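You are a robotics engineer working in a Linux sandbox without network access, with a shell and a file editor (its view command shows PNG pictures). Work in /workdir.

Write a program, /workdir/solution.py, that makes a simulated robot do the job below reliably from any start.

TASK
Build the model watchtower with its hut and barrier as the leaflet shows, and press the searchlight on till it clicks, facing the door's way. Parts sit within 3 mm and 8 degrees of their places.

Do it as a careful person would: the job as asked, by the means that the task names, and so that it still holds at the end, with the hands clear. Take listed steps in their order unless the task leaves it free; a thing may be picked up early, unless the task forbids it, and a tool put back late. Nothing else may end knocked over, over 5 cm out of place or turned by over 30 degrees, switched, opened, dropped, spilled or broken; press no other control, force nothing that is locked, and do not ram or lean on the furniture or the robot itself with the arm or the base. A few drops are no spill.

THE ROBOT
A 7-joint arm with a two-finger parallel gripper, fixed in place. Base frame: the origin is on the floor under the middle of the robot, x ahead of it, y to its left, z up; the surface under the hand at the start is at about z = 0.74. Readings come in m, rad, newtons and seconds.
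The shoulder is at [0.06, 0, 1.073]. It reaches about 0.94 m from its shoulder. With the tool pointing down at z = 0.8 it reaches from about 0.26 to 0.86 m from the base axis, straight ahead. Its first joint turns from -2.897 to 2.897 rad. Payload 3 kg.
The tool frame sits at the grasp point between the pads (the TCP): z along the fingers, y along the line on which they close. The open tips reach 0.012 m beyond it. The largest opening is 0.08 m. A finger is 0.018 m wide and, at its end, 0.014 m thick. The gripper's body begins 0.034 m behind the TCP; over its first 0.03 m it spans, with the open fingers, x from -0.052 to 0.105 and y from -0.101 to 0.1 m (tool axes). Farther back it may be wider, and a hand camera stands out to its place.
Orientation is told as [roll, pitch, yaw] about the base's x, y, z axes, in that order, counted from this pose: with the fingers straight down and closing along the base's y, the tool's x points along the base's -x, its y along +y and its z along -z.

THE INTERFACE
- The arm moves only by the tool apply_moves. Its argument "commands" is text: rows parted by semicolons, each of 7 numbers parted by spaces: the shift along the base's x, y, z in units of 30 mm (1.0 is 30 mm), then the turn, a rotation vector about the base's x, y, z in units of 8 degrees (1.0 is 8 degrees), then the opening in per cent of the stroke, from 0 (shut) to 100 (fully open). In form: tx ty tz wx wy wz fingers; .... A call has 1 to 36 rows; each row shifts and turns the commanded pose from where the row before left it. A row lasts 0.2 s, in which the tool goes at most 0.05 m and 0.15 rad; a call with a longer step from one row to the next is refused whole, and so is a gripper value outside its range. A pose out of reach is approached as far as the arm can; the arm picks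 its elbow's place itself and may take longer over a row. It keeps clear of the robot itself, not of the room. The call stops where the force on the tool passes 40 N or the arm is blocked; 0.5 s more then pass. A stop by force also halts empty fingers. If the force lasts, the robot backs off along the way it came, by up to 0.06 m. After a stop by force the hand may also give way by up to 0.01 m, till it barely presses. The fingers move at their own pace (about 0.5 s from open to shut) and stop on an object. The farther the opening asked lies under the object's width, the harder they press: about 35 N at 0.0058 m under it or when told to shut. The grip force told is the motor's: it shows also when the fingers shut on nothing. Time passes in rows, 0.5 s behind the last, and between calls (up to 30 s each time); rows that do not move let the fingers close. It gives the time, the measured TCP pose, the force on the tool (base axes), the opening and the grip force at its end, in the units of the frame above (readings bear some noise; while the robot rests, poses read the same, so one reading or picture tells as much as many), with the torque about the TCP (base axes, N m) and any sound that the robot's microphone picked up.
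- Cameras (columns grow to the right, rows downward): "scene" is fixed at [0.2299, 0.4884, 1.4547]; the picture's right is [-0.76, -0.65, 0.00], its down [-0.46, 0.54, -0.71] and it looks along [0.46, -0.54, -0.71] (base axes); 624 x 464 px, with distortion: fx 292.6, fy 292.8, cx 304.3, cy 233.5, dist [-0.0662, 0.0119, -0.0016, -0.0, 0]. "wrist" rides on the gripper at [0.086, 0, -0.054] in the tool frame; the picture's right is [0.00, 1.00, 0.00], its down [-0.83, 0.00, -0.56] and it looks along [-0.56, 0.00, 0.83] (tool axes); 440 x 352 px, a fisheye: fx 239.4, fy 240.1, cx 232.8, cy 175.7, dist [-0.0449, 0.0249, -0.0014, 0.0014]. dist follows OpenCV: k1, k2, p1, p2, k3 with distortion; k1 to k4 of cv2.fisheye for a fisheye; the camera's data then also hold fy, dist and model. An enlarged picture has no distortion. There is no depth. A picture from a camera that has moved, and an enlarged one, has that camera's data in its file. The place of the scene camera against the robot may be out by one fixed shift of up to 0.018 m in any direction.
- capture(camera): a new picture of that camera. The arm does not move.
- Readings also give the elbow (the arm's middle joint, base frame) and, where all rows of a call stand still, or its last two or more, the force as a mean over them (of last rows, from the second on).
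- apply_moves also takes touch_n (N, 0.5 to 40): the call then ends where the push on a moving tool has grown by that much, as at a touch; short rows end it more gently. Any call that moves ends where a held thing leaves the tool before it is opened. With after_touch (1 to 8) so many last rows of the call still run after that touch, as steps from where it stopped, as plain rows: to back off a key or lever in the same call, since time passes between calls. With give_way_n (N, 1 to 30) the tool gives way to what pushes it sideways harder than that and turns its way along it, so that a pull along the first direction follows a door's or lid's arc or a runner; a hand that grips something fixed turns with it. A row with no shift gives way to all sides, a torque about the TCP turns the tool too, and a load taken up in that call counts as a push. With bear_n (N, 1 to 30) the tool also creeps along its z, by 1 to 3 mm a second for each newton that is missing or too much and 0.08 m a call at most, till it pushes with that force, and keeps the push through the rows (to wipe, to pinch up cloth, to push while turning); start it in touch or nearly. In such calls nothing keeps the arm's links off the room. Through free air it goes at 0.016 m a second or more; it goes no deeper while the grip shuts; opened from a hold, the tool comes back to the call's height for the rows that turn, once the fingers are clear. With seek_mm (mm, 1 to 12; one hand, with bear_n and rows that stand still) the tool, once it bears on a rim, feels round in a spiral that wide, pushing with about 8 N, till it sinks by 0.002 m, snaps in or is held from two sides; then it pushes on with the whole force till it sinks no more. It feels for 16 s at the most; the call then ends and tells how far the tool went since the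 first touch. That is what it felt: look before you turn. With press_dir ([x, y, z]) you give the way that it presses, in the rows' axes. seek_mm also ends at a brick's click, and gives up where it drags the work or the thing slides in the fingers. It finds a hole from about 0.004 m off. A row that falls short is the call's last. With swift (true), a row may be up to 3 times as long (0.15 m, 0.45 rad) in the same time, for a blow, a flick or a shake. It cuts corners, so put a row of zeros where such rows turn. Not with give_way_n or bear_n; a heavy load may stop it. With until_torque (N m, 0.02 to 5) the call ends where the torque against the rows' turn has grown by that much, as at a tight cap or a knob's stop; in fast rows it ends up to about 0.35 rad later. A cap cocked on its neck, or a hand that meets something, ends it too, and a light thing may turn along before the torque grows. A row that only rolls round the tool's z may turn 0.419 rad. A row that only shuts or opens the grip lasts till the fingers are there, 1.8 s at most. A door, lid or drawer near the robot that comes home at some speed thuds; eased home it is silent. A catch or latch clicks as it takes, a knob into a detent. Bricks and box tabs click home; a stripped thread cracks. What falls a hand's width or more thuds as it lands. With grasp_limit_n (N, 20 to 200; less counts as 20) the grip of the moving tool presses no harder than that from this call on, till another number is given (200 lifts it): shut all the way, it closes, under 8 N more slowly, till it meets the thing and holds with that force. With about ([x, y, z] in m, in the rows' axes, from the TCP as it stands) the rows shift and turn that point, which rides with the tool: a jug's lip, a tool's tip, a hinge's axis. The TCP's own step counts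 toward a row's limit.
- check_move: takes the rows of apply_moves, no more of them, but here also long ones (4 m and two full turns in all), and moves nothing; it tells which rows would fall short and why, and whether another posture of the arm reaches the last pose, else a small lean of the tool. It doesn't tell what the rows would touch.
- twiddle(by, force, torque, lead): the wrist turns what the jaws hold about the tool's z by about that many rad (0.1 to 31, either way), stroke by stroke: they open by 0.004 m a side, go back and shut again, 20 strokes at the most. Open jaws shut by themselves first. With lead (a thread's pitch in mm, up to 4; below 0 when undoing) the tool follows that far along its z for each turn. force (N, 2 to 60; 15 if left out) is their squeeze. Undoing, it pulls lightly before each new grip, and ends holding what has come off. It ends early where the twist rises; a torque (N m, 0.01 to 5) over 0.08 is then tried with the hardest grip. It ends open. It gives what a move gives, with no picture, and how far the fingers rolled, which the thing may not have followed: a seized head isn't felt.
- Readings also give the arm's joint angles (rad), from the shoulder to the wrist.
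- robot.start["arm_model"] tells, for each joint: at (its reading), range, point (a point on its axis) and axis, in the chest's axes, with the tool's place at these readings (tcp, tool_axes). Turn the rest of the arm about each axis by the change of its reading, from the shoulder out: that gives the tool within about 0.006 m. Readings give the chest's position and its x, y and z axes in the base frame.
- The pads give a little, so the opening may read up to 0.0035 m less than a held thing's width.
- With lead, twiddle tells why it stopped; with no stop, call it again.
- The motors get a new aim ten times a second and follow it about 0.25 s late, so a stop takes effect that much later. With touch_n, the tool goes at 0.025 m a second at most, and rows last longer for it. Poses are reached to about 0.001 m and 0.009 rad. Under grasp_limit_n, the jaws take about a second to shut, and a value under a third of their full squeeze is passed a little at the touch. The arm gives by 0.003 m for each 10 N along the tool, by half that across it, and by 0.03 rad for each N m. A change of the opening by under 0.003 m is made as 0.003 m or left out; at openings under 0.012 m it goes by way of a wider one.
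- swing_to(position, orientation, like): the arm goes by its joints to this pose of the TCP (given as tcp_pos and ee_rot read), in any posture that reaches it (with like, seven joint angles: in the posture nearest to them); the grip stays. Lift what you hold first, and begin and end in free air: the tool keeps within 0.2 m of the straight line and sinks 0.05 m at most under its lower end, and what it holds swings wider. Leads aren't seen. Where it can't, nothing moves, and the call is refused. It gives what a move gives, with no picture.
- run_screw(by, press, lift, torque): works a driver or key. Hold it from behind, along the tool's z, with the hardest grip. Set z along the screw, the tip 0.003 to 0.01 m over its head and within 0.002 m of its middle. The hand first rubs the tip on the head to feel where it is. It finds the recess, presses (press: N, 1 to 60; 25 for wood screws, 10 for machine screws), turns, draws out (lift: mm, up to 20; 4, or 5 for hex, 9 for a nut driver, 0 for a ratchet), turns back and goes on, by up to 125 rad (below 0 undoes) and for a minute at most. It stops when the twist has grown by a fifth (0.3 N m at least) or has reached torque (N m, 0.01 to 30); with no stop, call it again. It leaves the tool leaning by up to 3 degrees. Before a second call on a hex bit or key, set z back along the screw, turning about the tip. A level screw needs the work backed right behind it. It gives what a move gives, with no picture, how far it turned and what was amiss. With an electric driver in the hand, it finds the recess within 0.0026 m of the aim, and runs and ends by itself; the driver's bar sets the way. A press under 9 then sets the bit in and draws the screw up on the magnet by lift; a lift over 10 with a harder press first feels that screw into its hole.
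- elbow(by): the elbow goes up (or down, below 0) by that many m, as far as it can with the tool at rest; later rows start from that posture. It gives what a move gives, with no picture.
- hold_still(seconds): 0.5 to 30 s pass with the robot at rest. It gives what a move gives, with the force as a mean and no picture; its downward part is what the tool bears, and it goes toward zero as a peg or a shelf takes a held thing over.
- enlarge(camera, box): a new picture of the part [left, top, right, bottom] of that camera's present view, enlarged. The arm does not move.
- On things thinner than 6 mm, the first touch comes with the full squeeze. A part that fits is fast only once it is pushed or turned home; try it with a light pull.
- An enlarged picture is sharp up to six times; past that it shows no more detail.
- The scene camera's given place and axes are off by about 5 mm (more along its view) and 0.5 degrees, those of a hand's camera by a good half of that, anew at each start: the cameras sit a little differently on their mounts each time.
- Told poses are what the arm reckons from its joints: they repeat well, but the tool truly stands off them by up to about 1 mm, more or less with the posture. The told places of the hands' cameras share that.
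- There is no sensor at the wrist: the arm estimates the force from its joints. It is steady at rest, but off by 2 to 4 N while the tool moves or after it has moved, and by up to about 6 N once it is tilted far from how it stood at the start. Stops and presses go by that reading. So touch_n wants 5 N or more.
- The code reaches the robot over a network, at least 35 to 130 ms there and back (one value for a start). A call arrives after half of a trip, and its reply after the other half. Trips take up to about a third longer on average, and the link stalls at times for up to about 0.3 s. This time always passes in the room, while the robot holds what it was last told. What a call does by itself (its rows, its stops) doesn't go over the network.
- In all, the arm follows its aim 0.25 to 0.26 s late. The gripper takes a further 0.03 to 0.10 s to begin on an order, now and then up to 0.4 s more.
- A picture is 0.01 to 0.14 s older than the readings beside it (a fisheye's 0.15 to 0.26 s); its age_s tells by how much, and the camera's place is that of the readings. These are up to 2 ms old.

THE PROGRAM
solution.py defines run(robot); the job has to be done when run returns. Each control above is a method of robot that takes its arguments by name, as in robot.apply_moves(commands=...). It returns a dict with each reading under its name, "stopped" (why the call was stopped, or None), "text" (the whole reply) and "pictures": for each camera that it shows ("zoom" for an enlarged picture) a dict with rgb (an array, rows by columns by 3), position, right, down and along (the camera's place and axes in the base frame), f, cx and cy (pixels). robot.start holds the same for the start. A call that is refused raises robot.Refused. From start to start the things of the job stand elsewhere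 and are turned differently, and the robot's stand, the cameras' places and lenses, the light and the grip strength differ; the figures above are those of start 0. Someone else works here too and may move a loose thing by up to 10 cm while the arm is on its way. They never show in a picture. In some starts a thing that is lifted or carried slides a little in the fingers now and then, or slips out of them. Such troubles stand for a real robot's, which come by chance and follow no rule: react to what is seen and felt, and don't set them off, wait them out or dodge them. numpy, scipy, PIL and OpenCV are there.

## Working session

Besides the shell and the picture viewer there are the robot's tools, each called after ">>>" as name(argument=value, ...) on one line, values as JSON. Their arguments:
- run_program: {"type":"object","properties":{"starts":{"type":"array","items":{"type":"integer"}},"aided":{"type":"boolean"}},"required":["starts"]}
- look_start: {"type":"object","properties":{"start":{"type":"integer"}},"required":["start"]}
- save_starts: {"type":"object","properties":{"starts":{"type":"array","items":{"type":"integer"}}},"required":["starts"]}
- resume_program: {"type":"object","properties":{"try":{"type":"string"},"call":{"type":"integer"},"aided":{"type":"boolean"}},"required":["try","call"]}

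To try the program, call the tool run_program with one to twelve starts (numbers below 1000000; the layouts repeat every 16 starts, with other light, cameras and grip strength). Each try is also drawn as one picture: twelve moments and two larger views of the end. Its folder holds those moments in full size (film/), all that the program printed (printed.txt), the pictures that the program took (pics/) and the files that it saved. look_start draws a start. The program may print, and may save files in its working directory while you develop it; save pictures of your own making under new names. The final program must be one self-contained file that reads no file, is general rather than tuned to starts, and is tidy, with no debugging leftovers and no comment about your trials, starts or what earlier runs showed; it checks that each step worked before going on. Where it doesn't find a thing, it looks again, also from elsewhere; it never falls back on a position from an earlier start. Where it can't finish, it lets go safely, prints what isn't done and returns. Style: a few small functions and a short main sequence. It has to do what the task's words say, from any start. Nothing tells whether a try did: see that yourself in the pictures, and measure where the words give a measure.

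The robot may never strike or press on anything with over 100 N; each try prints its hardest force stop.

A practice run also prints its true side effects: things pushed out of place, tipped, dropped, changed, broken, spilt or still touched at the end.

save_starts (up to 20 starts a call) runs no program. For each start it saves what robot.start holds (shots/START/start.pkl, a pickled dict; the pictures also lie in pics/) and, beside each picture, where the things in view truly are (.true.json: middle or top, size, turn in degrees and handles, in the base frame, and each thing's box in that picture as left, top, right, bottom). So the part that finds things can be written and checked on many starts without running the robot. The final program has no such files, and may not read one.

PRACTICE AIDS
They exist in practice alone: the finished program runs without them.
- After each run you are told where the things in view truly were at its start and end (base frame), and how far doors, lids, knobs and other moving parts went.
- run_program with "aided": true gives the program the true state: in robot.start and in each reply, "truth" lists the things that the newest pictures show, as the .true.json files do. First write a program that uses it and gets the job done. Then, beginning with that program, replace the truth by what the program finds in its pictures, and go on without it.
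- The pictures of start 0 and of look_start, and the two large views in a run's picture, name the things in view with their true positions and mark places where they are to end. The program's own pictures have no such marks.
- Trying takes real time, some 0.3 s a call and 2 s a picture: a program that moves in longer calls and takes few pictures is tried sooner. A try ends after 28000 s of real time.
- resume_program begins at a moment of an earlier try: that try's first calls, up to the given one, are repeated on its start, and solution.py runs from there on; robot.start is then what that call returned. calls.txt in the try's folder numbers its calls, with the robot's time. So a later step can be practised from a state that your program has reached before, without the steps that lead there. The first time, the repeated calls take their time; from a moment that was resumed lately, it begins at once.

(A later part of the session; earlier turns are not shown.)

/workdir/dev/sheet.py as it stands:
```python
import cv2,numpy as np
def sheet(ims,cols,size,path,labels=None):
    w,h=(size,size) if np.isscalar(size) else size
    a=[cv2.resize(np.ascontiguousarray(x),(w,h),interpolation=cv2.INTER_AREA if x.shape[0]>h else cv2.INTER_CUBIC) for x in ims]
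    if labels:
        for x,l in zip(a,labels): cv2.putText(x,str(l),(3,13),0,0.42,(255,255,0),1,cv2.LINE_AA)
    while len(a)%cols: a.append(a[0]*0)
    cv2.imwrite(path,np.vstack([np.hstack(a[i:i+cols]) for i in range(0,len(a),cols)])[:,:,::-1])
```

```bash
cd /workdir && cat src/8_build.py
```

```text
# ---------------------------------------------------------------- taking and putting

IN_HAND = np.array([5 * MM, 1.5 * MM, 5 * MM, 1 * DEG, 8 * DEG, 1 * DEG])
STANDING = np.array([4 * MM, 4 * MM, 1.5 * MM, 0.3 * DEG, 0.3 * DEG, 4 * DEG])
SIDEWAYS = [frame((0, y * MM, 0)) for y in (0, -3, 3)]
SLIDES = [frame((x * MM, 0, z * MM), (0, turn * DEG, 0))
          for x, z, turn in itertools.product((-5, 0, 5), (-5, 0, 5, 10), (-24, -12, 0, 12, 24))]
FEELERS = np.array([(0, 0), (1.5, 0), (-1.5, 0), (0, 1.5), (0, -1.5), (3, 0), (-3, 0)]) * MM


def note(*words):
    pass


def approach(bench, tool, posture):
    """Travels to stand back from a tool pose, in the posture meant for it."""
    bench.travel(backed(tool), bench.arm.solve([backed(tool)], posture)[0][0])
    bench.mind_forearm(tool)


def let_go(bench, opening):
    """Opens the fingers just enough and draws them back along their length."""
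    bench.arm.set_fingers(opening)
    bench.held = None
    bench.arm.follow([backed(bench.arm.tool)], stride=0.015)
    bench.arm.set_fingers(STROKE)


def sight(bench, part, plan):
    """Looks at the part from close by; tells if it lies as the plan supposed."""
    pose = bench.poses[part]
    bench.arm.set_fingers(STROKE)
    approach(bench, pose @ plan.grasp, plan.postures[0])
    views = [bench.snap(bench.middle(part), part.shape.radius + 0.015)]
    tilting = 1 if on_foot(pose) else 8
    seen = relocated(part.shape, pose, views, 6 * MM, STANDING * [1, 1, 0.3, tilting, tilting, 1])
    note("take", part, pose, seen, views)
    if match(part.shape, seen, views) < 0.5:
        bench.lose(part, bench.middle(part))
        raise Trouble(f"the {part.name} is not where it was")
    bench.poses[part] = grounded(part, seen)
    gap, turn = apart(seen, pose)
    return gap < 4 * MM and turn < 5 * DEG


def pinch(bench, part, plan):
    """Goes in from the near look and shuts the fingers; tells if nothing was in their way."""
    arm, tool = bench.arm, bench.poses[part] @ plan.grasp
    arm.set_fingers(plan.taking)
    stopped = arm.follow([backed(tool, BACK * 0.75), tool], stride=5 * MM, touch_n=10)
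    if not stopped:
        arm.set_fingers(plan.span - 0.015)
    note("grip", part, arm.width - plan.span, arm.state)
    return not stopped


def drag(bench, part, plan):
    """Pulls the part over the table to the plan's goal, where it has to be found anew."""
    if pinch(bench, part, plan):
        bench.arm.follow([plan.goal @ plan.grasp], stride=5 * MM, touch_n=12)
    bench.lose(part, bench.arm.tool[:3, 3])
    let_go(bench, plan.taking)


def grip(bench, part, plan):
    """Takes the part in the fingers and checks its width."""
    arm = bench.arm
    if not pinch(bench, part, plan) or abs(arm.width - plan.span + MM) > 3 * MM:
        bench.lose(part, bench.middle(part))
        let_go(bench, max(plan.taking, arm.width + 6 * MM))
        raise Trouble(f"the fingers did not close on the {part.name}")
    bench.held, bench.grasp, bench.span = part, inverse(bench.poses.pop(part)) @ arm.tool, plan.span


def find_in_fingers(bench, view):
    """Learns how the held part sits in the fingers, unless it is hidden; if it seems to have slid, searches wider."""
    shape, tool = bench.held.shape, bench.arm.tool
    guess, fits = tool @ inverse(bench.grasp), []
    if edge_support(shape, guess, [view])[1] < 0.06:
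        return
    for slides in (SIDEWAYS, SLIDES):
        fits += [fitted(shape, tool @ slide @ inverse(bench.grasp), [view], IN_HAND, tool) for slide in slides]
        seen = max(fits, key=lambda pose: evidence(shape, pose, [view]) - 2 * apart(pose, guess)[0])
        if match(shape, seen, [view]) > 0.7:
            break
    note("held", bench.held, guess, seen, [view])
    if match(shape, seen, [view]) < 0.45:
        raise Trouble(f"the {bench.held.name} cannot be made out in the fingers")
    bench.grasp = inverse(seen) @ tool
    view.screens = [(other, seen if other is shape else pose) for other, pose in view.screens]


def look_down(bench, goal):
    """Looks at the held part and at what it is to stand on, and learns how it sits in the fingers."""
    part = bench.held
    middle, below = carry(bench.arm.tool @ inverse(bench.grasp), part.shape.middle), carry(goal, (0, 0, -0.01))
    view = bench.snap((middle + below) / 2, max(part.shape.radius, 0.04) + np.linalg.norm(middle - below) / 2)
    find_in_fingers(bench, view)
    return view


def find_support(bench, support, view):
    """The pose in which a view shows a built part. If the model has been pushed a little, notes that."""
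    noted = bench.poses[support]
    seen = fitted(support.shape, noted, [view], STANDING)
    if match(support.shape, seen, [view]) < 0.62:
        shifted = relocated(support.shape, noted, [view], 12 * MM, STANDING, np.array([-2, 0, 2]) * DEG)
        seen = shifted if match(support.shape, shifted, [view]) > 0.62 else seen
    note("support", support, noted, seen, [view])
    confirmed, total = edge_support(support.shape, seen, [view])
    if confirmed < (0.3 if support is ROOF else 0.55) * total - 0.03:
        raise Trouble(f"the {support.name} is not where it was")
    if apart(seen, noted)[0] > 2.5 * MM:
        bench.shift_model(support, seen)
    return seen


def goal_of(bench, plan):
    """The goal of the held part, with the model where it is now known to be."""
    seats = bench.held.alike(bench.seat(bench.held)) if plan.final else [plan.goal]
    return min(seats, key=lambda seat: apart(seat, plan.goal)[1])


def line_up(bench, plan):
    """Takes the held part to where the camera sees it and its goal; gives the goal as the picture shows it."""
    part, goal = bench.held, goal_of(bench, plan)
    approach(bench, raised(goal, hover_of(part, plan)) @ bench.grasp, plan.postures[1])
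    view = look_down(bench, goal)
    if plan.final:
        link = inverse(bench.poses[part.under]) @ goal
        goal = levelled(find_support(bench, part.under, view) @ link)
    if bench.slack(hand(goal_of(bench, plan) @ bench.grasp, plan.leaving), cloud_of(bench.poses)) < -3.5 * MM:
        raise Trouble(f"the {part.name} has slid too far in the fingers")
    return goal


def refined(bench, plan, goal):
    """The goal after another look from just above it, if that shows enough of the part below."""
    view = look_down(bench, goal)
    if not plan.final:
        return goal
    support = bench.held.under
    link = inverse(bench.poses[support]) @ goal_of(bench, plan)
    seen = fitted(support.shape, goal @ inverse(link), [view], STANDING / 3)
    note("support", support, goal @ inverse(link), seen, [view])
    return levelled(seen @ link) if edge_support(support.shape, seen, [view])[0] > 0.1 else goal


def hover_of(part, plan):
    return (part.peg_height if plan.final else 0) + 3 * MM


def lower(bench, plan, turn):
    """Sets the held part down, feeling for the peg in a cross that is turned so far; tells if it went down."""
    arm, part, hover = bench.arm, bench.held, hover_of(bench.held, plan)
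    force, entered, steps = (15, 6.5 * MM, 0.7 * FEELERS) if part is LAMP and plan.final else (10, 2.8 * MM, FEELERS)
    goal = line_up(bench, plan)
    above = raised(goal, hover + 8 * MM) @ bench.grasp
    stopped = arm.follow([backed(above, 0.04), above, raised(above, -8 * MM)], stride=5 * MM, touch_n=12)
    bench.check()
    for step in [] if stopped else steps:
        goal = refined(bench, plan, goal)
        cross = spin(bearing(goal[:3, 3] - carry(arm.tool, CAMERA[:3, 3])) + turn)
        tool = frame(carry(cross, (*step, 0))) @ goal @ bench.grasp
        note("aim", part, difference(arm.tool, raised(tool, hover)))
        stopped = arm.follow([raised(tool, hover - MM), raised(tool, -10 * MM)], stride=1.5 * MM, touch_n=force)
        note("down", part, stopped, difference(tool, arm.tool), arm.state)
        bench.check()
        height = arm.tool[2, 3] - tool[2, 3]
        if height > -7 * MM and (height < entered or not plan.final):
            return True
        bench.move([raised(arm.tool, max(hover - height, 2 * MM))])
        if not -7 * MM < height < hover - 0.5 * MM:
            break
    bench.move([raised(arm.tool, 5 * MM), backed(raised(arm.tool, 5 * MM))], stride=0.015)
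    return False


def ease_off(arm):
    """Takes back what the arm has given under its push."""
    if arm.upthrust > 5:
        arm.follow([raised(arm.tool, arm.upthrust * 0.27 * MM)], stride=3 * MM)


def push_till_click(arm):
    """Pushes down, a little harder each time, till a click is heard or the push is firm."""
    for _ in range(15):
        if arm.clicked or arm.upthrust > 31 or arm.follow([raised(arm.tool, -1.5 * MM)], stride=MM):
            break
        note("push", arm.upthrust, arm.tool[2, 3], arm.clicked)


def press(bench):
    """Presses on the searchlight, which sits on its pin, with the shut fingertips."""
    arm = bench.arm
    tops = [raised(bench.seat(LAMP), 0.05) @ spin(quarter * np.pi / 2) @ DOWN for quarter in range(4)]
    joints, ease = arm.postures(tops)
    top = tops[ease.argmax()]
    approach(bench, top, joints[ease.argmax()])
    arm.set_fingers(0)
    arm.follow([raised(top, 0.02), top], stride=3 * MM, touch_n=8)
    push_till_click(arm)
    arm.follow([backed(top)], stride=0.01)
    arm.set_fingers(STROKE)


def verify(bench, part):
    if astray(bench, part):
        bench.lose(part, bench.middle(part))
        raise Trouble(f"the {part.name} does not sit where it should")


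def put(bench, plan):
    """Sets the held part down at the plan's goal and lets go."""
    arm, part = bench.arm, bench.held
    arm.clicked = False
    if not any(lower(bench, plan, turn * DEG) for turn in (0, 60, 120)):
        raise Trouble(f"the {part.name} does not go down")
    if part is LAMP and plan.final:
        push_till_click(arm)
    ease_off(arm)
    bench.poses[part] = bench.seat(part) if plan.final else plan.goal
    let_go(bench, plan.leaving)
    if not plan.final:
        verify(bench, part)


def put_back(bench, tool, plan):
    """Sets the held part down where the tool took it or, failing that, right below the hand."""
    arm, part = bench.arm, bench.held
    try:
        approach(bench, raised(tool, 0.02), plan.postures[0])
        arm.follow([raised(tool, 0.02), raised(tool, -0.01)], stride=4 * MM, touch_n=10)
    except Trouble:
        arm.follow([raised(arm.tool, TABLE - arm.tool[2, 3])], stride=5 * MM, touch_n=8)
    bench.lose(part, arm.tool[:3, 3])
    let_go(bench, plan.taking)


def carry_out(bench, part, plan):
    """Takes the part and puts it as planned. Whatever happens, the hand ends empty."""
    grip(bench, part, plan)
    taken = bench.arm.tool
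    try:
        bench.move([raised(taken, LIFT)], stride=0.02)
        put(bench, plan)
    finally:
        if bench.held:
            put_back(bench, taken, plan)


# ---------------------------------------------------------------- the job

def seated(bench, part):
    """Whether a part is known to be on its seat; the searchlight may still stand high on its pin."""
    if part not in bench.poses or part.under not in bench.built:
        return False
    gap, turn = part.off(bench.poses[part], bench.seat(part))
    return gap < (8 if part is LAMP else 4) * MM and turn < 7 * DEG


def candidates(bench, due):
    """Parts worth carrying now: those that the model would shut in, the one that is due, and then its neighbours."""
    if due not in bench.poses:
        raise Trouble(f"the {due.name} is not to be seen")
    later = [part for part in STEPS[STEPS.index(due) + 1:] if part in bench.poses and part not in bench.built]
    yield from (part for part in later if shut_in(bench, part))
    yield due
    gaps = {part: np.linalg.norm(bench.middle(part) - bench.middle(due)) for part in later}
    yield from (part for part in sorted(later, key=gaps.get) if gaps[part] < 0.13)
    bench.impasses[due] += 1
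    raise Trouble(f"no grasp reaches the {due.name}")


def move_one(bench, due):
    """Moves one part once, for the sake of the part that is due."""
    for part in candidates(bench, due):
        plan = next_carry(bench, part)
        note("plan", part, plan)
        if plan:
            bench.failures[part, plan.family] += 0.5
            if sight(bench, part, plan):
                (drag if plan.dragged else carry_out)(bench, part, plan)
            return


def advance(bench):
    """Finds what is lost, moves a part if need be, and checks off the part that is due once it sits."""
    find_lost(bench)
    due = next(part for part in STEPS if part not in bench.built)
    if not seated(bench, due):
        move_one(bench, due)
    if seated(bench, due):
        bench.poses[due] = bench.seat(due)
        if due is LAMP and not bench.arm.clicked:
            press(bench)
        verify(bench, due)
        bench.built.append(due)


def build(bench):
    """Works till all parts sit, looking the model over after trouble near it and at the end."""
    for part in STEPS:
        if part not in bench.poses:
            bench.lose(part, bench.middle(BASE) - 0.16 * bench.poses[LEAFLET][:3, 1])
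    doubt, idle = False, 0
    while idle < 10:
        count = len(bench.built)
        try:
            if doubt or LAMP in bench.built:
                review(bench)
            doubt = False
            if len(bench.built) > len(STEPS):
                return
            advance(bench)
        except (Trouble, bench.arm.robot.Refused) as trouble:
            note("TROUBLE", trouble)
            print(f"Trying anew: {trouble}.")
            doubt = all(near_model(bench, place) for place in bench.lost.values())
        idle = 0 if len(bench.built) > count else idle + 1
    raise Trouble("ten tries in a row brought no part to its seat")


def run(robot):
    bench = Bench(robot)
    try:
        find_base(bench)
        find_leaflet(bench)
        calibrate(bench)
        build(bench)
    except (Trouble, robot.Refused) as trouble:
        print(f"Giving up: {trouble}.")
    undone = [part.name for part in STEPS if part not in bench.built]
    print(f"Not in place: {', '.join(undone)}." if undone else "All parts are in place.")
    if not undone and not bench.arm.clicked:
        print("The searchlight was pressed, but not heard to click.")
```

```bash
cd /workdir && cat src/7_find.py src/5_bench.py
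```

```text
# ---------------------------------------------------------------- finding things

SURE = 0.58


def lawns(view):
    """Places in a view that may be the base's grass, the largest first."""
    pixels = np.dstack(np.meshgrid(*map(np.arange, view.size)))
    _, redness, yellowness = np.moveaxis(tints(view, pixels), -1, 0)
    grass = ((yellowness > 0.25) & (redness < 0.02)).astype(np.uint8)
    grass = cv2.morphologyEx(grass, cv2.MORPH_CLOSE, np.ones((7, 7)))
    _, _, sizes, middles = cv2.connectedComponentsWithStats(grass)
    places = view.on_level(middles, TABLE + 0.022)
    areas = sizes[:, cv2.CC_STAT_AREA] / np.array([view.scale(place) for place in places]) ** 2
    return [places[i] for i in np.argsort(-areas) if 0.002 < areas[i] < 0.05 and 0.3 < np.hypot(*places[i, :2]) < 1]


def overviews(bench):
    """The scene camera's view, then wrist views from high up all along the table."""
    height, width = bench.arm.robot.start["pictures"]["scene"]["rgb"].shape[:2]
    yield View(bench.arm.robot.enlarge(camera="scene", box=[0, 0, width, height])["pictures"]["zoom"])
    for turn in (0, 35, -35, 70, -70):
        place = carry(spin(bearing(bench.arm.rest_tool[:, 3]) + turn * DEG), (0.62, 0, TABLE))
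        yield from bench.look(place, 0.3, distance=0.45, slant=25 * DEG)


def find_base(bench):
    for view in overviews(bench):
        for place in lawns(view)[:3]:
            for near in bench.look(place, 0.18, distance=0.42, slant=25 * DEG):
                found = searched(BASE.shape, stances(BASE, BASE.rests[:1], 3 * DEG), near, place, 0.08, 4 * MM, 4)
                found = [fitted(BASE.shape, fitted(BASE.shape, pose, [near], FREE), [near], FREE) for pose in found]
                for pose in sorted(found, key=lambda pose: -match(BASE.shape, pose, [near])):
                    grass, road = (tint_of(BASE.shape, pose, [near], colour)[2] for colour in ("green", "grey"))
                    if match(BASE.shape, pose, [near]) > SURE and grass - road > 0.15:
                        bench.poses[BASE] = levelled(raised(pose, TABLE - pose[2, 3]))
                        return
    raise Trouble("the base is not to be seen")


def find_leaflet(bench):
    """The leaflet stands behind the parts; it tells where the table and the walls are."""
    for turn in (0, -20, 20, -40, 40):
        side = bearing(bench.middle(BASE)) + turn * DEG
        place = carry(spin(side), (0.92, 0, TABLE + 0.13))
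        turned = [spin(side + angle * DEG) @ frame((0, -0.07, TABLE)) for angle in range(-150, -29, 2)]
        for radius in (0.35, 0.12):
            for view in bench.look(place, 0.45, side, 0.6, 60 * DEG, ANYTHING):
                found = searched(LEAFLET.shape, turned, view, place, radius, 8 * MM, 4)
                pose = max((fitted(LEAFLET.shape, pose, [view], reaches=5 * REACHES) for pose in found),
                           key=lambda pose: evidence(LEAFLET.shape, pose, [view], 3 * MM))
                place = carry(pose, LEAFLET.shape.middle)
                confirmed, total = edge_support(LEAFLET.shape, pose, [view], 3 * MM)
                if confirmed > max(0.68 * total, 0.9):
                    bench.poses[LEAFLET] = bench.poses[WALLS] = pose
                    return
    raise Trouble("the leaflet is not to be seen")


def calibrate(bench):
    """Looks at the base from all sides to learn how the wrist camera sits on the hand."""
    place = bench.middle(BASE)
    views = [view for side, slant, distance in ((-100, 45, 0.26), (-45, 55, 0.28), (0, 35, 0.22), (50, 50, 0.26),
                                                (110, 40, 0.24), (170, 35, 0.26))
             for view in bench.look(place, 0.11, bearing(place) + side * DEG, distance, slant * DEG, BASE)]
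    bench.mount, bench.poses[BASE] = mount_error(BASE.shape, bench.poses[BASE], views)


def facings(part, pose, views):
    """The turns of the pose about its upright that the colour of a door or lens in the views leaves possible."""
    if part not in (HUT, DOOR, LAMP):
        return [pose]
    colour, hue, quarters = ("yellow", 2, (0, 2)) if part is LAMP else ("red", 1, range(4))
    turns = [pose @ spin(quarter * np.pi / 2) for quarter in quarters]
    strengths = np.array([tint_of(part.shape, turn, views, colour)[hue] for turn in turns])
    if (strengths > 0.3).any():
        return [turns[np.nanargmax(strengths)]]
    return list(itertools.compress(turns, np.isnan(strengths)))


def on_foot(pose):
    """Whether a part in this pose stands upright on the table."""
    return pose[2, 2] > 0.999 and pose[2, 3] < TABLE + 4 * MM


def grounded(part, pose):
    """The pose at the height of the table, if the part seems to lie on that."""
    gap = carry(pose, part.shape.corners)[:, 2].min() - TABLE
    return raised(pose, -gap) if gap < 4 * MM else pose


def confirm(bench, part, pose, views):
    """Looks at a part from other sides, if need be for its front. Notes its pose if that holds, and tells whether."""
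    place, views = carry(pose, part.shape.middle), list(views)
    side = bearing(place - views[0].eye)
    side -= np.copysign(100 * DEG, wrapped(side - bearing(place)))
    for count in range(4):
        views += bench.look(place, part.shape.radius + 0.02, side, target=part)
        pose = fitted(part.shape, pose, views, LOOSE if on_foot(pose) else ASKEW)
        ways = facings(part, pose, views)
        if match(part.shape, pose, views) < SURE or not ways:
            return False
        if len(ways) == 1:
            break
        sides = sorted((bearing(way[:, 1]) for way in ways), key=lambda toward: abs(wrapped(toward - bearing(place))))
        side = sides[count % len(sides)]
    bench.poses[part] = grounded(part, fitted(part.shape, ways[0], views, LOOSE if on_foot(pose) else ASKEW))
    return True


def inspect(bench, spot):
    """Finds out which loose part lies at a spot, if any."""
    loose = [part for part in STEPS if part not in bench.built]
    for turn, slant in ((-45, 38), (45, 25)):
        for view in bench.look(spot, 0.08, bearing(spot) + turn * DEG, slant=slant * DEG):
            sightings = []
            for part in loose:
                rests = part.rests if part is LAMP or bench.surveys and part not in bench.poses else part.rests[:1]
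                found = searched(part.shape, stances(part, rests, 6 * DEG), view, spot, 0.05, keep=1 + len(rests))
                sightings += [(part, fitted(part.shape, pose, [view])) for pose in found]
            for part, pose in sorted(sightings, key=lambda s: -evidence(s[0].shape, s[1], [view]))[:3]:
                known = part in bench.poses and apart(pose, bench.poses[part])[0] < 8 * MM
                if not known and evidence(part.shape, pose, [view]) > 0.02 and confirm(bench, part, pose, [view]):
                    return


def explained(bench, eye, spot):
    """Whether a known loose part lies on the ray from the eye through a spot."""
    beyond = spot + 0.05 * unit(spot - eye)
    return any(part.shape.hides(carry(inverse(pose), [beyond]), carry(inverse(pose), eye), 8 * MM)[0]
               for part, pose in bench.poses.items() if part in STEPS and part not in bench.built)


def spots_about(bench, place, turn):
    """Eyes and the spots they see where a part may lie, first about a place and then all over; doubtful ones last."""
    later = []
    for tile in [np.r_[place[:2], TABLE + 0.01], *bench.tiles(place)]:
        for view in bench.look(tile, 0.22, bearing(tile) + turn, 0.4, 18 * DEG + abs(turn) / 8, ANYTHING):
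            likely, doubtful = ([(view.eye, spot) for spot in spots if bench.on_table(spot)]
                                for spots in lone_corners(view))
            later += doubtful
            yield from likely
    yield from sorted(later, key=lambda seen: np.linalg.norm(seen[1] - place))[:12]


def survey(bench, place, turn):
    """Searches the table from a place outward, with views turned so far, till all parts are known."""
    tried = []
    for eye, spot in spots_about(bench, place, turn):
        if all(np.linalg.norm(spot - other) > 0.02 for other in tried) and not explained(bench, eye, spot):
            tried.append(spot)
            inspect(bench, spot)
            if all(part in bench.poses for part in STEPS):
                break
    bench.surveys += 1


def near_model(bench, place):
    return (np.abs(carry(inverse(bench.poses[BASE]), place)[:2]) < [0.125, 0.105]).all()


def stands_out(bench, part, pose, view):
    """Whether a sighting on the model is neither another part's edges nor just the grain of the grass."""
    middle = carry(pose, part.shape.middle)
    if any(other.shape.depth(carry(inverse(bench.poses[other]), [middle]))[0] > 0 for other in bench.built):
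        return False
    beside = [frame(view.pose[:3, :2] @ step * 2.5 * MM) @ pose for step in itertools.product((-1, 1), repeat=2)]
    grain = np.mean([match(part.shape, shifted, [view]) for shifted in beside])
    return evidence(part.shape, pose, [view]) > 0.02 and match(part.shape, pose, [view]) > grain + 0.3


def search_model(bench, part, turn):
    """Looks for a lost part askew on its own seat, and then on the base's top."""
    sites = [(bench.seat(part), part.rests[:1], 0.02)] if part.under in bench.built else []
    sites.append((raised(bench.poses[BASE], 22 * MM - part.peg_height), part.rests, 0.1))
    for site, rests, radius in sites:
        place = raised(site, part.peg_height)[:3, 3]
        for view in bench.look(place, radius + 0.04, bearing(place) + turn, 0.3, 35 * DEG, ANYTHING):
            lying = [raised(stance, place[2] - TABLE) for stance in stances(part, rests, 8 * DEG)]
            found = [fitted(part.shape, pose, [view], ASKEW, reaches=np.r_[2 * REACHES[:4], REACHES])
                     for pose in searched(part.shape, lying, view, place, radius, 3 * MM, 8)]
            found = [pose for pose in found if stands_out(bench, part, pose, view)]
            if found and confirm(bench, part, max(found, key=lambda pose: evidence(part.shape, pose, [view])), [view]):
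                note("seen", part, bench.poses[part], bench.poses[part], [view])
                return


def find_lost(bench):
    """Looks for the parts whose poses are not known, on the table and on the model, from one side after another."""
    for turn in np.array([0, 80, -80]) * DEG:
        if bench.lost:
            survey(bench, next(iter(bench.lost.values())), turn)
        for part, place in bench.lost.items():
            if part not in bench.poses and near_model(bench, place):
                search_model(bench, part, turn)
        bench.lost = {part: place for part, place in bench.lost.items() if part not in bench.poses}


def astray(bench, part):
    """Whether looks, from where the hand is and then from the road's side, show a part not to be where it is noted."""
    pose, place, radius = bench.poses[part], bench.middle(part), part.shape.radius + 0.025
    views = [bench.snap(place, radius)]
    for turn in (0, 70, -70, None):
        seen = fitted(part.shape, pose, views, FREE)
        note("after", part, pose, seen, views)
        shift, twist = difference(pose, seen)
        gap = np.linalg.norm(shift @ views[-1].pose[:3, :3] * (1, 1, 0.5))
        if evidence(part.shape, seen, views) > 0.02 and gap < 4 * MM and np.linalg.norm(twist) < 5 * DEG:
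            ways = facings(part, seen, views)
            if len(ways) < 2 or turn is None:
                return not any(np.allclose(way, seen) for way in ways)
        if turn is not None:
            views += bench.look(place, radius, bearing(bench.poses[BASE][:, 1]) + turn * DEG, 0.22, 50 * DEG, part)
    return len(views) > 1 and edge_support(part.shape, pose, views)[1] > 0.15


def review(bench):
    """Finds the base anew and checks the topmost parts on it; those off their seats count as lost."""
    place = bench.middle(BASE)
    views = bench.look(place + (0, 0, 0.04), 0.2, bearing(bench.poses[BASE][:, 1]), 0.42, 40 * DEG, ANYTHING)
    if views:
        seen = relocated(BASE.shape, bench.poses[BASE], views, 0.11, turns=np.arange(-30, 31, 3) * DEG)
        note("seen", BASE, bench.poses[BASE], seen, views)
        if match(BASE.shape, seen, views) > SURE and apart(seen, bench.poses[BASE])[0] > 2 * MM:
            bench.shift_model(BASE, seen)
    gone = []
    for part in bench.built[:0:-1]:
        if all(other.under is not part or other in gone for other in bench.built) and astray(bench, part):
            gone.append(part)
    for part in reversed(gone):
        bench.built.remove(part)
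        bench.lose(part, bench.middle(part))


# ---------------------------------------------------------------- the bench: where things are, and ways round them

FOLD = np.array([0, -1, 0, 0.6, 0, 0, 0])
ROOMY, TIGHT = 12 * MM, 4 * MM


def cloud_of(poses, without=None):
    """Points on things, each with the extra room to be left round it."""
    extra = {LEAFLET: 5 * MM, WALLS: 10 * MM, SCENE_CAMERA: 20 * MM}
    return np.vstack([np.c_[carry(pose, part.shape.cloud), np.full(len(part.shape.cloud), extra.get(part, 0))]
                      for part, pose in poses.items() if part is not without])


def off_robot(tool):
    """The level distance from the tool to the robot's column or, if they are nearer, the posts behind that."""
    x, y = tool[:2, 3]
    return min(np.hypot(x, y), np.hypot(x + 0.25, abs(y) - 0.3))


class Bench:
    """What is known of the scene, with moves and looks that respect it."""

    def __init__(self, robot):
        self.arm = Arm(robot)
        self.poses = {SCENE_CAMERA: frame(robot.start["pictures"]["scene"]["position"])}
        self.built, self.lost = [BASE], {}
        self.held, self.grasp, self.span = None, None, 0
        self.mount = np.eye(4)
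        self.surveys = 0
        self.failures, self.impasses = collections.Counter(), collections.Counter()

    @property
    def floor(self):
        """The height above which nothing unseen can stand."""
        return TABLE + (0.075 if LEAFLET in self.poses else 0.28)

    @property
    def obstacles(self):
        """The poses of things to keep clear of. Till it is found, a part that got lost may sit askew on its seat."""
        model = {part: self.poses[part] for part in self.built if part in self.poses}
        for part in STEPS:
            if self.surveys and part not in self.poses and part is not self.held and part.under in model:
                model[part] = raised(model[part.under] @ part.seat, part.peg_height)
        return self.poses | model

    def on_table(self, places, margin=0):
        """Which places lie on the table before the leaflet, this far or more from its edges."""
        x, y, _ = carry(inverse(self.poses[LEAFLET]), places).T
        return (np.abs(x) < 0.55 - margin) & (np.abs(y + 0.2) < 0.37 - margin)

    def tiles(self, place):
        """Places to look down on so as to see all of the table, the nearest to the given one first."""
        tiles = carry(self.poses[LEAFLET], [(x, y, 0.01) for x in (-0.3, 0, 0.3) for y in (-0.34, -0.08)])
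        return sorted(tiles, key=lambda tile: np.linalg.norm(tile - place))

    def middle(self, part):
        return carry(self.poses[part], part.shape.middle)

    def seat(self, part):
        return self.poses[part.under] @ part.seat

    def shift_model(self, part, seen):
        """Notes that the model has been pushed over the table, so that a part of it stands as seen."""
        base = levelled(seen) @ inverse(self.poses[part]) @ self.poses[BASE]
        self.poses[BASE] = raised(base, TABLE - base[2, 3])
        for built in self.built[1:]:
            self.poses[built] = self.seat(built)

    def lose(self, part, place):
        """Notes that a part must be looked for anew, beginning at this place."""
        self.poses.pop(part, None)
        self.lost[part] = place

    def load(self, tool):
        return [(self.held.shape, tool @ inverse(self.grasp))] if self.held else []

    def lowest(self, tool):
        return min(carry(pose, shape.corners)[:, 2].min() for shape, pose in hand(tool, STROKE) + self.load(tool))

    def slack(self, bodies, cloud, joints=None):
        """Room (m) left round (shape, pose) bodies and, given its joints, the arm, beyond what they need."""
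        least = 0.05
        for shape, pose in bodies:
            lowest = carry(pose, shape.corners)[:, 2].min()
            near = cloud[cloud[:, 2] > lowest - 0.05]
            near = near[np.sum((near[:, :3] - carry(pose, shape.middle)) ** 2, axis=1) < (shape.radius + 0.05) ** 2]
            gaps = -shape.depth(carry(inverse(pose), near[:, :3])) - near[:, 3] if len(near) else [1]
            least = min(least, min(np.min(gaps), lowest - TABLE) - (4 * MM if shape is PALM else 1.5 * MM))
        if joints is not None:
            balls = self.arm.link_balls(joints)
            high = cloud[cloud[:, 2] > balls[:, 2].min() - 0.13]
            if len(high):
                least = min(least, (cdist(balls, high[:, :3]) - high[:, 3]).min() - 0.068)
        return least

    def rooms_between(self, first, last, cloud):
        """The room round the arm, the hand and its load along the joints' straight line, and the poses on it."""
        line = np.linspace(first, last, int(np.abs(last - first).max() / 0.04) + 2)
        tools, opening = self.arm.chain(line)[2], max(self.arm.width, self.arm.opening)
        return [self.slack(hand(tool, opening) + self.load(tool), cloud, q) for tool, q in zip(tools, line)], tools

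    def lifted(self, tool, height, inward):
        """The tool raised till all of the hand is above a height, and drawn toward the robot by a share of that."""
        rise = max(0, height - self.lowest(tool))
        return frame((*(-inward * rise * unit(tool[:2, 3])), rise)) @ tool

    def crossing_clear(self, stations, cloud, room):
        for first, last in zip(stations, stations[1:]):
            rooms, tools = self.rooms_between(first, last, cloud)
            low = min(map(self.lowest, tools)) < self.floor - 0.012
            if low or min(rooms) < room or min(map(off_robot, tools)) < 0.22:
                return False
        return True

    def way_to(self, goal, posture, room=ROOMY):
        return self.way_between([self.arm.tool, goal], [self.arm.joints, posture], room)

    def way_between(self, poses, ends, room=ROOMY):
        """Poses over two tool poses, as low as leaves the way clear, and joint angles between; or None."""
        cloud = cloud_of(self.obstacles)
        for fold, height, inward in itertools.product((0, 0.35, 0.7), np.arange(self.floor, 1.2, 0.045), (0, 0.6)):
            tools = [self.lifted(tool, height, inward) for tool in poses]
            stations, ease = self.arm.solve(tools, ends)
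            if fold:
                folded = (stations + fold * FOLD).clip(*(self.arm.limits + [0.1, -0.1]).T)
                stations = np.insert(stations, 1, folded, axis=0)
            if ease.min() > -0.5 and self.crossing_clear(stations, cloud, room):
                legs = [self.rooms_between(low, high, cloud)[0] for low, high in zip(ends, stations[[0, -1]])]
                if all(min(leg) > min(leg[0] - MM, 0) for leg in legs):
                    return tools, stations
        return None

    def travel(self, goal, posture, way=None):
        """Up, across by the joints, and down to the goal."""
        way = way or self.way_to(goal, posture) or self.way_to(goal, posture, TIGHT)
        if way is None:
            raise Trouble("there is no clear way for the arm")
        (above_start, above_goal), stations = way
        self.glide(above_start, stations[0])
        if np.abs(self.arm.joints - stations[0]).max() > 0.3:
            (above_start, above_goal), stations = self.way_to(goal, posture) or way
            self.glide(above_start, stations[0])
        stages = np.vstack([np.linspace(first, last, int(np.abs(last - first).max() / 1.2) + 2)[1:]
                            for first, last in zip(stations, stations[1:])])
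        for pose, joints in zip([*self.arm.chain(stages)[2][:-1], above_goal], stages):
            self.check(self.arm.swing(pose, joints))
        self.glide(goal, posture)

    def glide(self, pose, joints):
        """Goes straight to a near pose; with a leaning elbow by the joints, as rows would not keep its lean."""
        if apart(self.arm.tool, pose)[0] > 2 * MM:
            self.check(self.arm.swing(pose, joints) if abs(joints[TWIST]) > 0.4 else self.arm.follow([pose]))

    def mind_forearm(self, goal):
        """The arm picks its elbow's place itself; makes sure that it can go on to the goal as it leans now."""
        if self.slack([], cloud_of(self.obstacles), self.arm.solve([goal], self.arm.joints)[0][0]) < -4 * MM:
            raise FellShort("the forearm would touch something")

    def move(self, poses, **options):
        self.check(self.arm.follow(poses, **options))

    def check(self, stopped=None):
        if self.held and self.arm.width < self.span - 6 * MM:
            part, self.held = self.held, None
            self.lose(part, self.arm.tool[:3, 3])
            raise Trouble(f"the {part.name} left the fingers")
        if stopped:
            raise (FellShort if stopped is SHORT else Trouble)(f"the arm stopped: {stopped}")

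    def screens(self, eye, point, radius):
        """The known things that may stand between an eye and the ball about a point."""
        ray = unit(point - eye)
        return [(part.shape, pose) for part, pose in self.poses.items()
                if np.linalg.norm(np.cross(self.middle(part) - eye, ray)) < part.shape.radius + 1.5 * radius]

    def snap(self, point, radius):
        """A view of the ball about a point from where the hand is."""
        tool = self.arm.tool
        screens = hand(tool, self.arm.width) + self.load(tool) + self.screens((tool @ CAMERA)[:3, 3], point, radius)
        return View(self.arm.picture(point, radius), self.mount, screens)

    def viewpoints(self, point, side, distance, slant, target):
        """Reachable, clear tool poses and postures that see the point, the ones nearest to the wish first."""
        lead = 6 * DEG
        sight = carry(CAMERA, [0, -np.sin(lead), np.cos(lead)]) - CAMERA[:3, 3]
        wishes = sorted(itertools.product(np.arange(-180, 180, 20), (0, -12, 12, -24, 24), (1, 1.25, 1.6)),
                        key=lambda wish: abs(wish[0]) / 30 + abs(wish[1]) / 15 + 4 * (wish[2] - 1))
        tools = []
        for turn, more, farther in wishes:
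            tool = spin(side + turn * DEG) @ frame(turn=(0, 34 * DEG - lead - slant - more * DEG, 0)) @ DOWN
            tools.append(frame(point - carry(tool, CAMERA[:3, 3] + sight * distance * farther)) @ tool)
        cloud, (joints, ease) = cloud_of(self.obstacles), self.arm.postures(tools, twists=[0])
        probes = point + 12 * MM * np.vstack([np.eye(3), -np.eye(3)[:2]])
        for tool, posture in itertools.compress(zip(tools, joints), ease > 0.05):
            eye = (tool @ CAMERA)[:3, 3]
            hidden = any(part.shape.hides(carry(inverse(pose), probes), carry(inverse(pose), eye)).any()
                         for part, pose in self.poses.items() if target not in (part, ANYTHING))
            roomy = self.lowest(tool) > self.floor and off_robot(tool) > 0.32
            if roomy and not hidden and self.slack(hand(tool, STROKE), cloud, posture) > 0.015:
                yield tool, posture

    def look(self, point, radius, side=None, distance=0.28, slant=40 * DEG, target=None):
        """Goes to see the point, looking toward the bearing side if it can; gives a list of one view or none."""
        side = bearing(point) if side is None else side
        for tool, posture in itertools.islice(self.viewpoints(point, side, distance, slant, target), 5):
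            way = self.way_to(tool, posture)
            if way:
                with contextlib.suppress(FellShort):
                    self.travel(tool, posture, way)
                    return [self.snap(point, radius)]
        return []
```

```bash
cd /workdir && grep -n "" runs/028_start136/log.txt | sed -n 95,193p | cut -c1-260
```

```text
95:295 501s aim [-0.5 -0.4  0.3] [ 0.4 -0.  -0. ]
96:296 505s down T [0.1 0.2 0.2] [ 0.  -0.1  0.2] [-1.2, 0.3, 1.4]
97:300 508s after window storey [-0.   0.7  0.5] [ 0.   0.4 -0.1] m0.85/0.51 [591.4 169.9 879. ] T[591 169 878] y175 t0
98:300 508s plan striped barrier FINAL grasp [ 3.7  0.  28.8] z[-0.5  0.  -0.9] x[ 0.9 -0.  -0.5] span22 open38/32 goal[683.4  99.5 762. ] up1.0 j3 0.0/0.0 cpu93
99:306 522s take striped barrier [-0.3 -0.3 -0.1] [-0.1 -0.  -0.3] m0.86/0.31 [506.6 -69.3 751.9] T[507 -70 752] y-70 t0
100:309 528s grip -0.7 27.2 [1.6, -1.9, 1.5]
101:313 533s held striped barrier [ 1.3 -0.7 -0. ] [ 0.1  0.4 -0.1] m0.74/0.17
102:313 533s support tower base [-0.2  0.2 -0.8] [-0.2  0.   0.1] m0.81/1.42 [624.4 146.8 754.4] T[624 146 755] y-4 t0
103:315 537s held striped barrier [-0.1  0.1  0.3] [ 0.   0.2 -0. ] m0.78/0.17
104:315 537s support tower base [ 0.1 -0.3  0.3] [-0.   0.   0.2] m0.68/0.88 [624.5 146.5 754.9] T[624 146 755] y-4 t0
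105:315 537s aim [-0.2  0.4  0.7] [ 0.1 -0.2  0.1]
106:316 540s down T [-0.3 -0.4  0.8] [ 0.4  0.  -0.1] [0.5, -1.9, 2.1]
107:320 544s after striped barrier [-0.1  0.4 -0. ] [-0.3 -0.6  3.2] m0.88/0.30 [656.3 100.5 773.7] T[656 100 774] y-1 t0
108:320 544s plan tower ledge FINAL grasp [ 0.   0.  16.5] z[ 0.  0. -1.] x[-0.  1.  0.] span58 open74/74 goal[591.2 169.2 897. ] up1.0 j3 0.0/0.0 cpu96
109:328 560s take tower ledge [-0.   0.2  0.2] [-0.  -0.   0.1] m0.86/0.52 [529.2 328.  751.2] T[529 327 751] y59 t0
110:331 566s grip -0.6 27.1 [0.5, -0.1, 2.0]
111:335 570s held tower ledge [0.8 1.1 0.6] [ 0.1  0.1 -0. ] m0.86/0.41
112:335 570s support window storey [-1.3  0.5  0.1] [ 0.1  0.1 -1.6] m0.26/0.56 [589.9 169.6 878.6] T[635 132 793] y-128 t90
113:341 582s TROUBLE the window storey is not where it was
114:Trying anew: the window storey is not where it was.
115:350 596s plan tower ledge FINAL grasp [ 0.   0.  16.5] z[ 0.  0. -1.] x[-1.  0.  0.] span58 open74/74 goal[591.2 169.2 897. ] up1.0 j3 0.0/0.0 cpu102
116:354 602s take tower ledge [-0.  -0.3  0.1] [-0.   0.  -0.1] m0.90/0.52 [530.  328.6 751.1] T[530 328 751] y59 t0
117:357 607s grip -0.6 27.0 [3.2, 0.8, 0.9]
118:361 612s held tower ledge [ 0.1 -0.1  0.4] [0.  0.1 0. ] m0.78/0.41
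119:361 612s support window storey [0.3 0.1 0.3] [-0.   0.   0.2] m0.16/0.56 [591.5 169.3 878.8] T[635 132 793] y-128 t90
120:367 625s TROUBLE the window storey is not where it was
121:Trying anew: the window storey is not where it was.
122:376 638s plan tower ledge FINAL grasp [ 0.   0.  16.5] z[ 0.  0. -1.] x[-0. -1.  0.] span58 open74/74 goal[591.2 169.2 897. ] up1.0 j3 0.0/0.0 cpu106
123:380 643s take tower ledge [ 0.2 -0.4  0.2] [0. 0. 0.] m0.88/0.52 [530.1 329.3 751.3] T[530 329 751] y59 t0
124:383 649s grip -0.6 27.5 [2.8, 0.7, -0.2]
125:387 654s held tower ledge [0.5 0.5 0.3] [-0.1  0.1 -0. ] m0.87/0.41
126:387 654s support window storey [-0.3 -0.3  0.1] [-0.   0.  -0.1] m0.17/0.56 [590.9 168.9 878.6] T[635 132 793] y-128 t90
127:393 666s TROUBLE the window storey is not where it was
128:Trying anew: the window storey is not where it was.
129:403 682s plan tower ledge FINAL grasp [ 0.   0.  16.5] z[ 0.  0. -1.] x[ 1. -0.  0.] span58 open74/74 goal[591.2 169.2 897. ] up1.0 j3 0.7/0.0 cpu112
130:408 692s take tower ledge [0.  0.2 0.3] [-0.   0.  -0.1] m0.87/0.52 [529.2 329.9 751.3] T[529 329 751] y59 t0
131:411 698s grip -0.6 27.4 [1.1, 0.1, 1.1]
132:415 703s held tower ledge [-0.2  1.3  0.4] [-0.1  0.1 -0.1] m0.89/0.41
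133:415 703s support window storey [-0.2 -0.1  0.8] [ 0.  -0.   0.2] m0.18/0.56 [591.  169.1 879.3] T[635 132 793] y-128 t90
134:421 716s TROUBLE the window storey is not where it was
135:Trying anew: the window storey is not where it was.
136:432 734s plan tower ledge FINAL grasp [ 0.  0. 18.] z[-0.   0.2 -1. ] x[-0.   1.   0.2] span58 open74/74 goal[591.2 169.2 897. ] up1.0 j3 0.0/0.0 cpu120
137:437 746s take tower ledge [-0.2  0.4  0.3] [-0.1 -0.   0.1] m0.83/0.54 [529.3 329.5 751.4] T[529 328 751] y59 t0
138:440 752s grip -0.7 27.0 [2.4, -0.4, 2.3]
139:444 757s held tower ledge [0.8 1.1 0.3] [-0.  0.  0.] m0.82/0.45
140:444 757s support window storey [ 0.3  0.2 -0.9] [-0.   0.  -0.7] m0.36/0.47 [591.6 169.4 877.6] T[635 132 793] y-128 t90
141:450 770s TROUBLE the window storey is not where it was
142:Trying anew: the window storey is not where it was.
143:459 783s plan tower ledge FINAL grasp [ 0.  0. 18.] z[ 0.   0.2 -1. ] x[-0.  -1.  -0.2] span58 open74/74 goal[591.2 169.2 897. ] up1.0 j3 0.0/0.0 cpu126
144:463 790s take tower ledge [ 0.4 -0.5  0.2] [ 0.  0. -0.] m0.88/0.48 [531.3 329.2 751.2] T[531 329 751] y59 t0
145:466 795s grip -0.7 27.1 [0.5, 0.6, 3.8]
146:470 800s held tower ledge [0.4 0.1 0.3] [-0.1  0.1  0.1] m0.85/0.39
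147:470 800s support window storey [0.2 0.1 0. ] [ 0.  -0.   0.1] m0.15/0.53 [591.5 169.3 878.5] T[635 132 793] y-128 t90
148:476 813s TROUBLE the window storey is not where it was
149:Traceback (most recent call last):
150:  File "solution.py", line 1733, in build
151:    advance(bench)
152:    ~~~~~~~^^^^^^^
153:  File "solution.py", line 1710, in advance
154:    move_one(bench, due)
155:    ~~~~~~~~^^^^^^^^^^^^
156:  File "solution.py", line 1701, in move_one
157:    (drag if plan.dragged else carry_out)(bench, part, plan)
158:    ~~~~~~~~~~~~~~~~~~~~~~~~~~~~~~~~~~~~~^^^^^^^^^^^^^^^^^^^
159:  File "solution.py", line 1664, in carry_out
160:    put(bench, plan)
161:    ~~~^^^^^^^^^^^^^
162:  File "solution.py", line 1635, in put
163:    if not any(lower(bench, plan, turn * DEG) for turn in (0, 60, 120)):
164:           ~~~^^^^^^^^^^^^^^^^^^^^^^^^^^^^^^^^^^^^^^^^^^^^^^^^^^^^^^^^^
165:  File "solution.py", line 1635, in <genexpr>
166:    if not any(lower(bench, plan, turn * DEG) for turn in (0, 60, 120)):
167:               ~~~~~^^^^^^^^^^^^^^^^^^^^^^^^^
168:  File "solution.py", line 1575, in lower
169:    goal = line_up(bench, plan)
170:  File "solution.py", line 1549, in line_up
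171:    goal = levelled(find_support(bench, part.under, view) @ link)
172:                    ~~~~~~~~~~~~^^^^^^^^^^^^^^^^^^^^^^^^^
173:  File "solution.py", line 1530, in find_support
174:    raise Trouble(f"the {support.name} is not where it was")
175:<run_path>.Trouble: the window storey is not where it was
176:
177:During handling of the above exception, another exception occurred:
178:
179:Traceback (most recent call last):
180:  File "solution.py", line 1822, in run
181:    try: _run(_Robot(robot))
182:         ~~~~^^^^^^^^^^^^^^^
183:  File "solution.py", line 1748, in run
184:    build(bench)
185:    ~~~~~^^^^^^^
186:  File "solution.py", line 1735, in build
187:    note("TROUBLE", trouble)
188:    ~~~~^^^^^^^^^^^^^^^^^^^^
189:  File "solution.py", line 1795, in note
190:    if sum(x[0]=='#' for x in _SUM)>=7: raise SystemError('dev limit')
191:                                        ^^^^^^^^^^^^^^^^^^^^^^^^^^^^^^
192:SystemError: dev limit
193:
```

```bash
cd /workdir && sed -n 296,342p runs/028_start136/calls.txt | cut -c1-230; ls runs/028_start136/film; cat dev/lib.py; cat dev/pv.py
```

```text
296 504.8 s apply_moves
297 505.8 s apply_moves
298 507.4 s apply_moves
299 508.4 s apply_moves
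300 508.5 s enlarge
301 513.3 s apply_moves
302 516.2 s swing_to
303 518.3 s swing_to
304 520.5 s swing_to
305 521.9 s apply_moves
306 522.0 s enlarge
307 523.6 s apply_moves
308 526.8 s apply_moves
309 527.8 s apply_moves
310 529.2 s apply_moves
311 530.3 s apply_moves
312 533.1 s swing_to
313 533.2 s enlarge
314 536.9 s apply_moves
315 537.0 s enlarge
316 539.9 s apply_moves
317 540.9 s apply_moves
318 542.7 s apply_moves
319 544.1 s apply_moves
320 544.2 s enlarge
321 546.9 s apply_moves
322 549.5 s apply_moves
323 551.7 s swing_to
324 553.9 s swing_to
325 556.1 s swing_to
326 558.3 s swing_to
327 559.7 s apply_moves
328 559.8 s enlarge
329 560.9 s apply_moves
330 564.5 s apply_moves
331 565.5 s apply_moves
332 566.9 s apply_moves
333 568.4 s apply_moves
334 570.3 s swing_to
335 570.4 s enlarge
336 572.6 s swing_to
337 573.6 s apply_moves
338 578.6 s apply_moves
339 579.6 s apply_moves
340 581.3 s apply_moves
341 582.1 s apply_moves
342 583.2 s apply_moves
00_0s.png
01_25s.png
02_70s.png
03_101s.png
04_148s.png
05_188s.png
06_265s.png
07_332s.png
08_464s.png
09_574s.png
10_750s.png
11_813s.png
import glob,sys,os,pickle,json,time
sys.path.insert(0,'/workdir/dev')
from sheet import sheet
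for _f in sorted(glob.glob('/workdir/src/*.py')): exec(compile(open(_f).read(),_f,'exec'))
ALL={p.name:p for p in [BASE,LEAFLET]+STEPS}
def true_pose(t):
    p=ALL[t['name']]
    if p is LEAFLET: return frame(t['centre'][:2]+[TABLE])@spin(t['yaw']*DEG)@frame((0,-p.shape.middle[1],0))
    if t['tilt']>30: return frame(t['centre'])@spin(t['yaw']*DEG)@frame(turn=(0,-np.pi/2,0))@frame(-p.shape.middle)
    return frame(t['centre'][:2]+[TABLE if t['foot_top_z'][0]<0.742 else t['foot_top_z'][0]])@spin(t['yaw']*DEG)@frame(-p.shape.middle*[1,1,0])
def truth_of(i):
    T={}
    for c in ['scene','wrist']:
        for t in json.load(open(f'/workdir/shots/{i%16}/pics/000_{c}.true.json'))['things']: T[t['name']]=t
    return T
def draw(v,items,k=1,col=(0,255,255)):
    im=cv2.resize(v.rgb.astype(np.uint8),None,fx=k,fy=k,interpolation=cv2.INTER_CUBIC)
    for sh,pose in items:
        _,px,al,ln=v.edges_of(sh,pose,screened=sh not in (PALM,FINGER))
        for p,a,l in zip(px,al,ln):
            if np.abs(p).max()<5000 and l<500: cv2.line(im,tuple((((p-a*l*.2+.5)*k-.5)*16).astype(int)),tuple((((p+a*l*.2+.5)*k-.5)*16).astype(int)),col,1,cv2.LINE_AA,4)
    return im

def run_dir(name): return sorted(glob.glob('/workdir/runs/'+name+'*'))[0]
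def run_states(name): return pickle.load(open(run_dir(name)+'/states.pkl','rb'))
def run_views(name,mount=None):
    out={}
    if mount is None: mount=list(run_states(name)['states'].values())[-1]['mount']
    for f in sorted(glob.glob(run_dir(name)+'/pics/*zoom.png')):
        j=json.load(open(f[:-4]+'.json')); out[int(os.path.basename(f).split('_')[0])]=(f,j,mount)
    return out
def load_view(e):
    f,j,mount=e; p={k:np.array(v) if isinstance(v,list) else v for k,v in j.items()}; p['rgb']=cv2.imread(f)[:,:,::-1]
    return View(p,mount)
def bench_at(name,call=None):
    d=run_states(name); s=d['states'][call or max(d['states'])]
    class R: start=d['start']
    b=Bench(R); A={p.name:p for p in STEPS+[BASE,LEAFLET,WALLS,SCENE_CAMERA]}|{'wall':WALLS}
    b.poses={A[n]:p for n,p in s['poses'].items()}; b.mount=s['mount']; b.built=[A[n] for n in s['built']]; b.lost={A[n]:p for n,p in s['lost'].items()}
    b.held=s['held'] and A[s['held']]; b.grasp=s['grasp']; b.span=s['span']
    t=b.arm.chain(s['joints'][None])[2][0]
    b.arm.state=dict(b.arm.state,**{'joint angles':s['joints'],'tcp_pos':t[:3,3],'ee_rot':Rotation.from_matrix((t@DOWN)[:3,:3]).as_euler('xyz'),'gripper_width':s['span'] if s['held'] else .08})
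    if s['held']: b.arm.opening=s['span']-.01
    return b
np.set_printoptions(suppress=True,linewidth=200,precision=2)
from lib import *
n=sys.argv[1]; lo,hi=int(sys.argv[2]),int(sys.argv[3]); kind=sys.argv[4] if len(sys.argv)>4 else 'wrist'
calls=[int(l.split()[0]) for l in open(run_dir(n)+'/calls.txt') if 'enlarge' in l]
ks=sorted(run_views(n)); m=list(zip(calls,ks))
a=max(k for c,k in m if c<=lo); b=min(k for c,k in m if c>=hi); c_of={k:c for c,k in m}
fs=[f for f in sorted(glob.glob(run_dir(n)+'/pics/*.png'),key=lambda f:int(os.path.basename(f).split('_')[0])) if a<=int(os.path.basename(f).split('_')[0])<=b and any(k in f for k in kind.split(','))]
print(len(fs)); fs=fs[::max(1,len(fs)//16)]
L=[os.path.basename(f)[:-4]+' c%s'%c_of.get(int(os.path.basename(f).split('_')[0]),'') for f in fs]
sheet([cv2.imread(f)[:,:,::-1] for f in fs],4,(380,300),'/workdir/tmp_ims.png',L)
```

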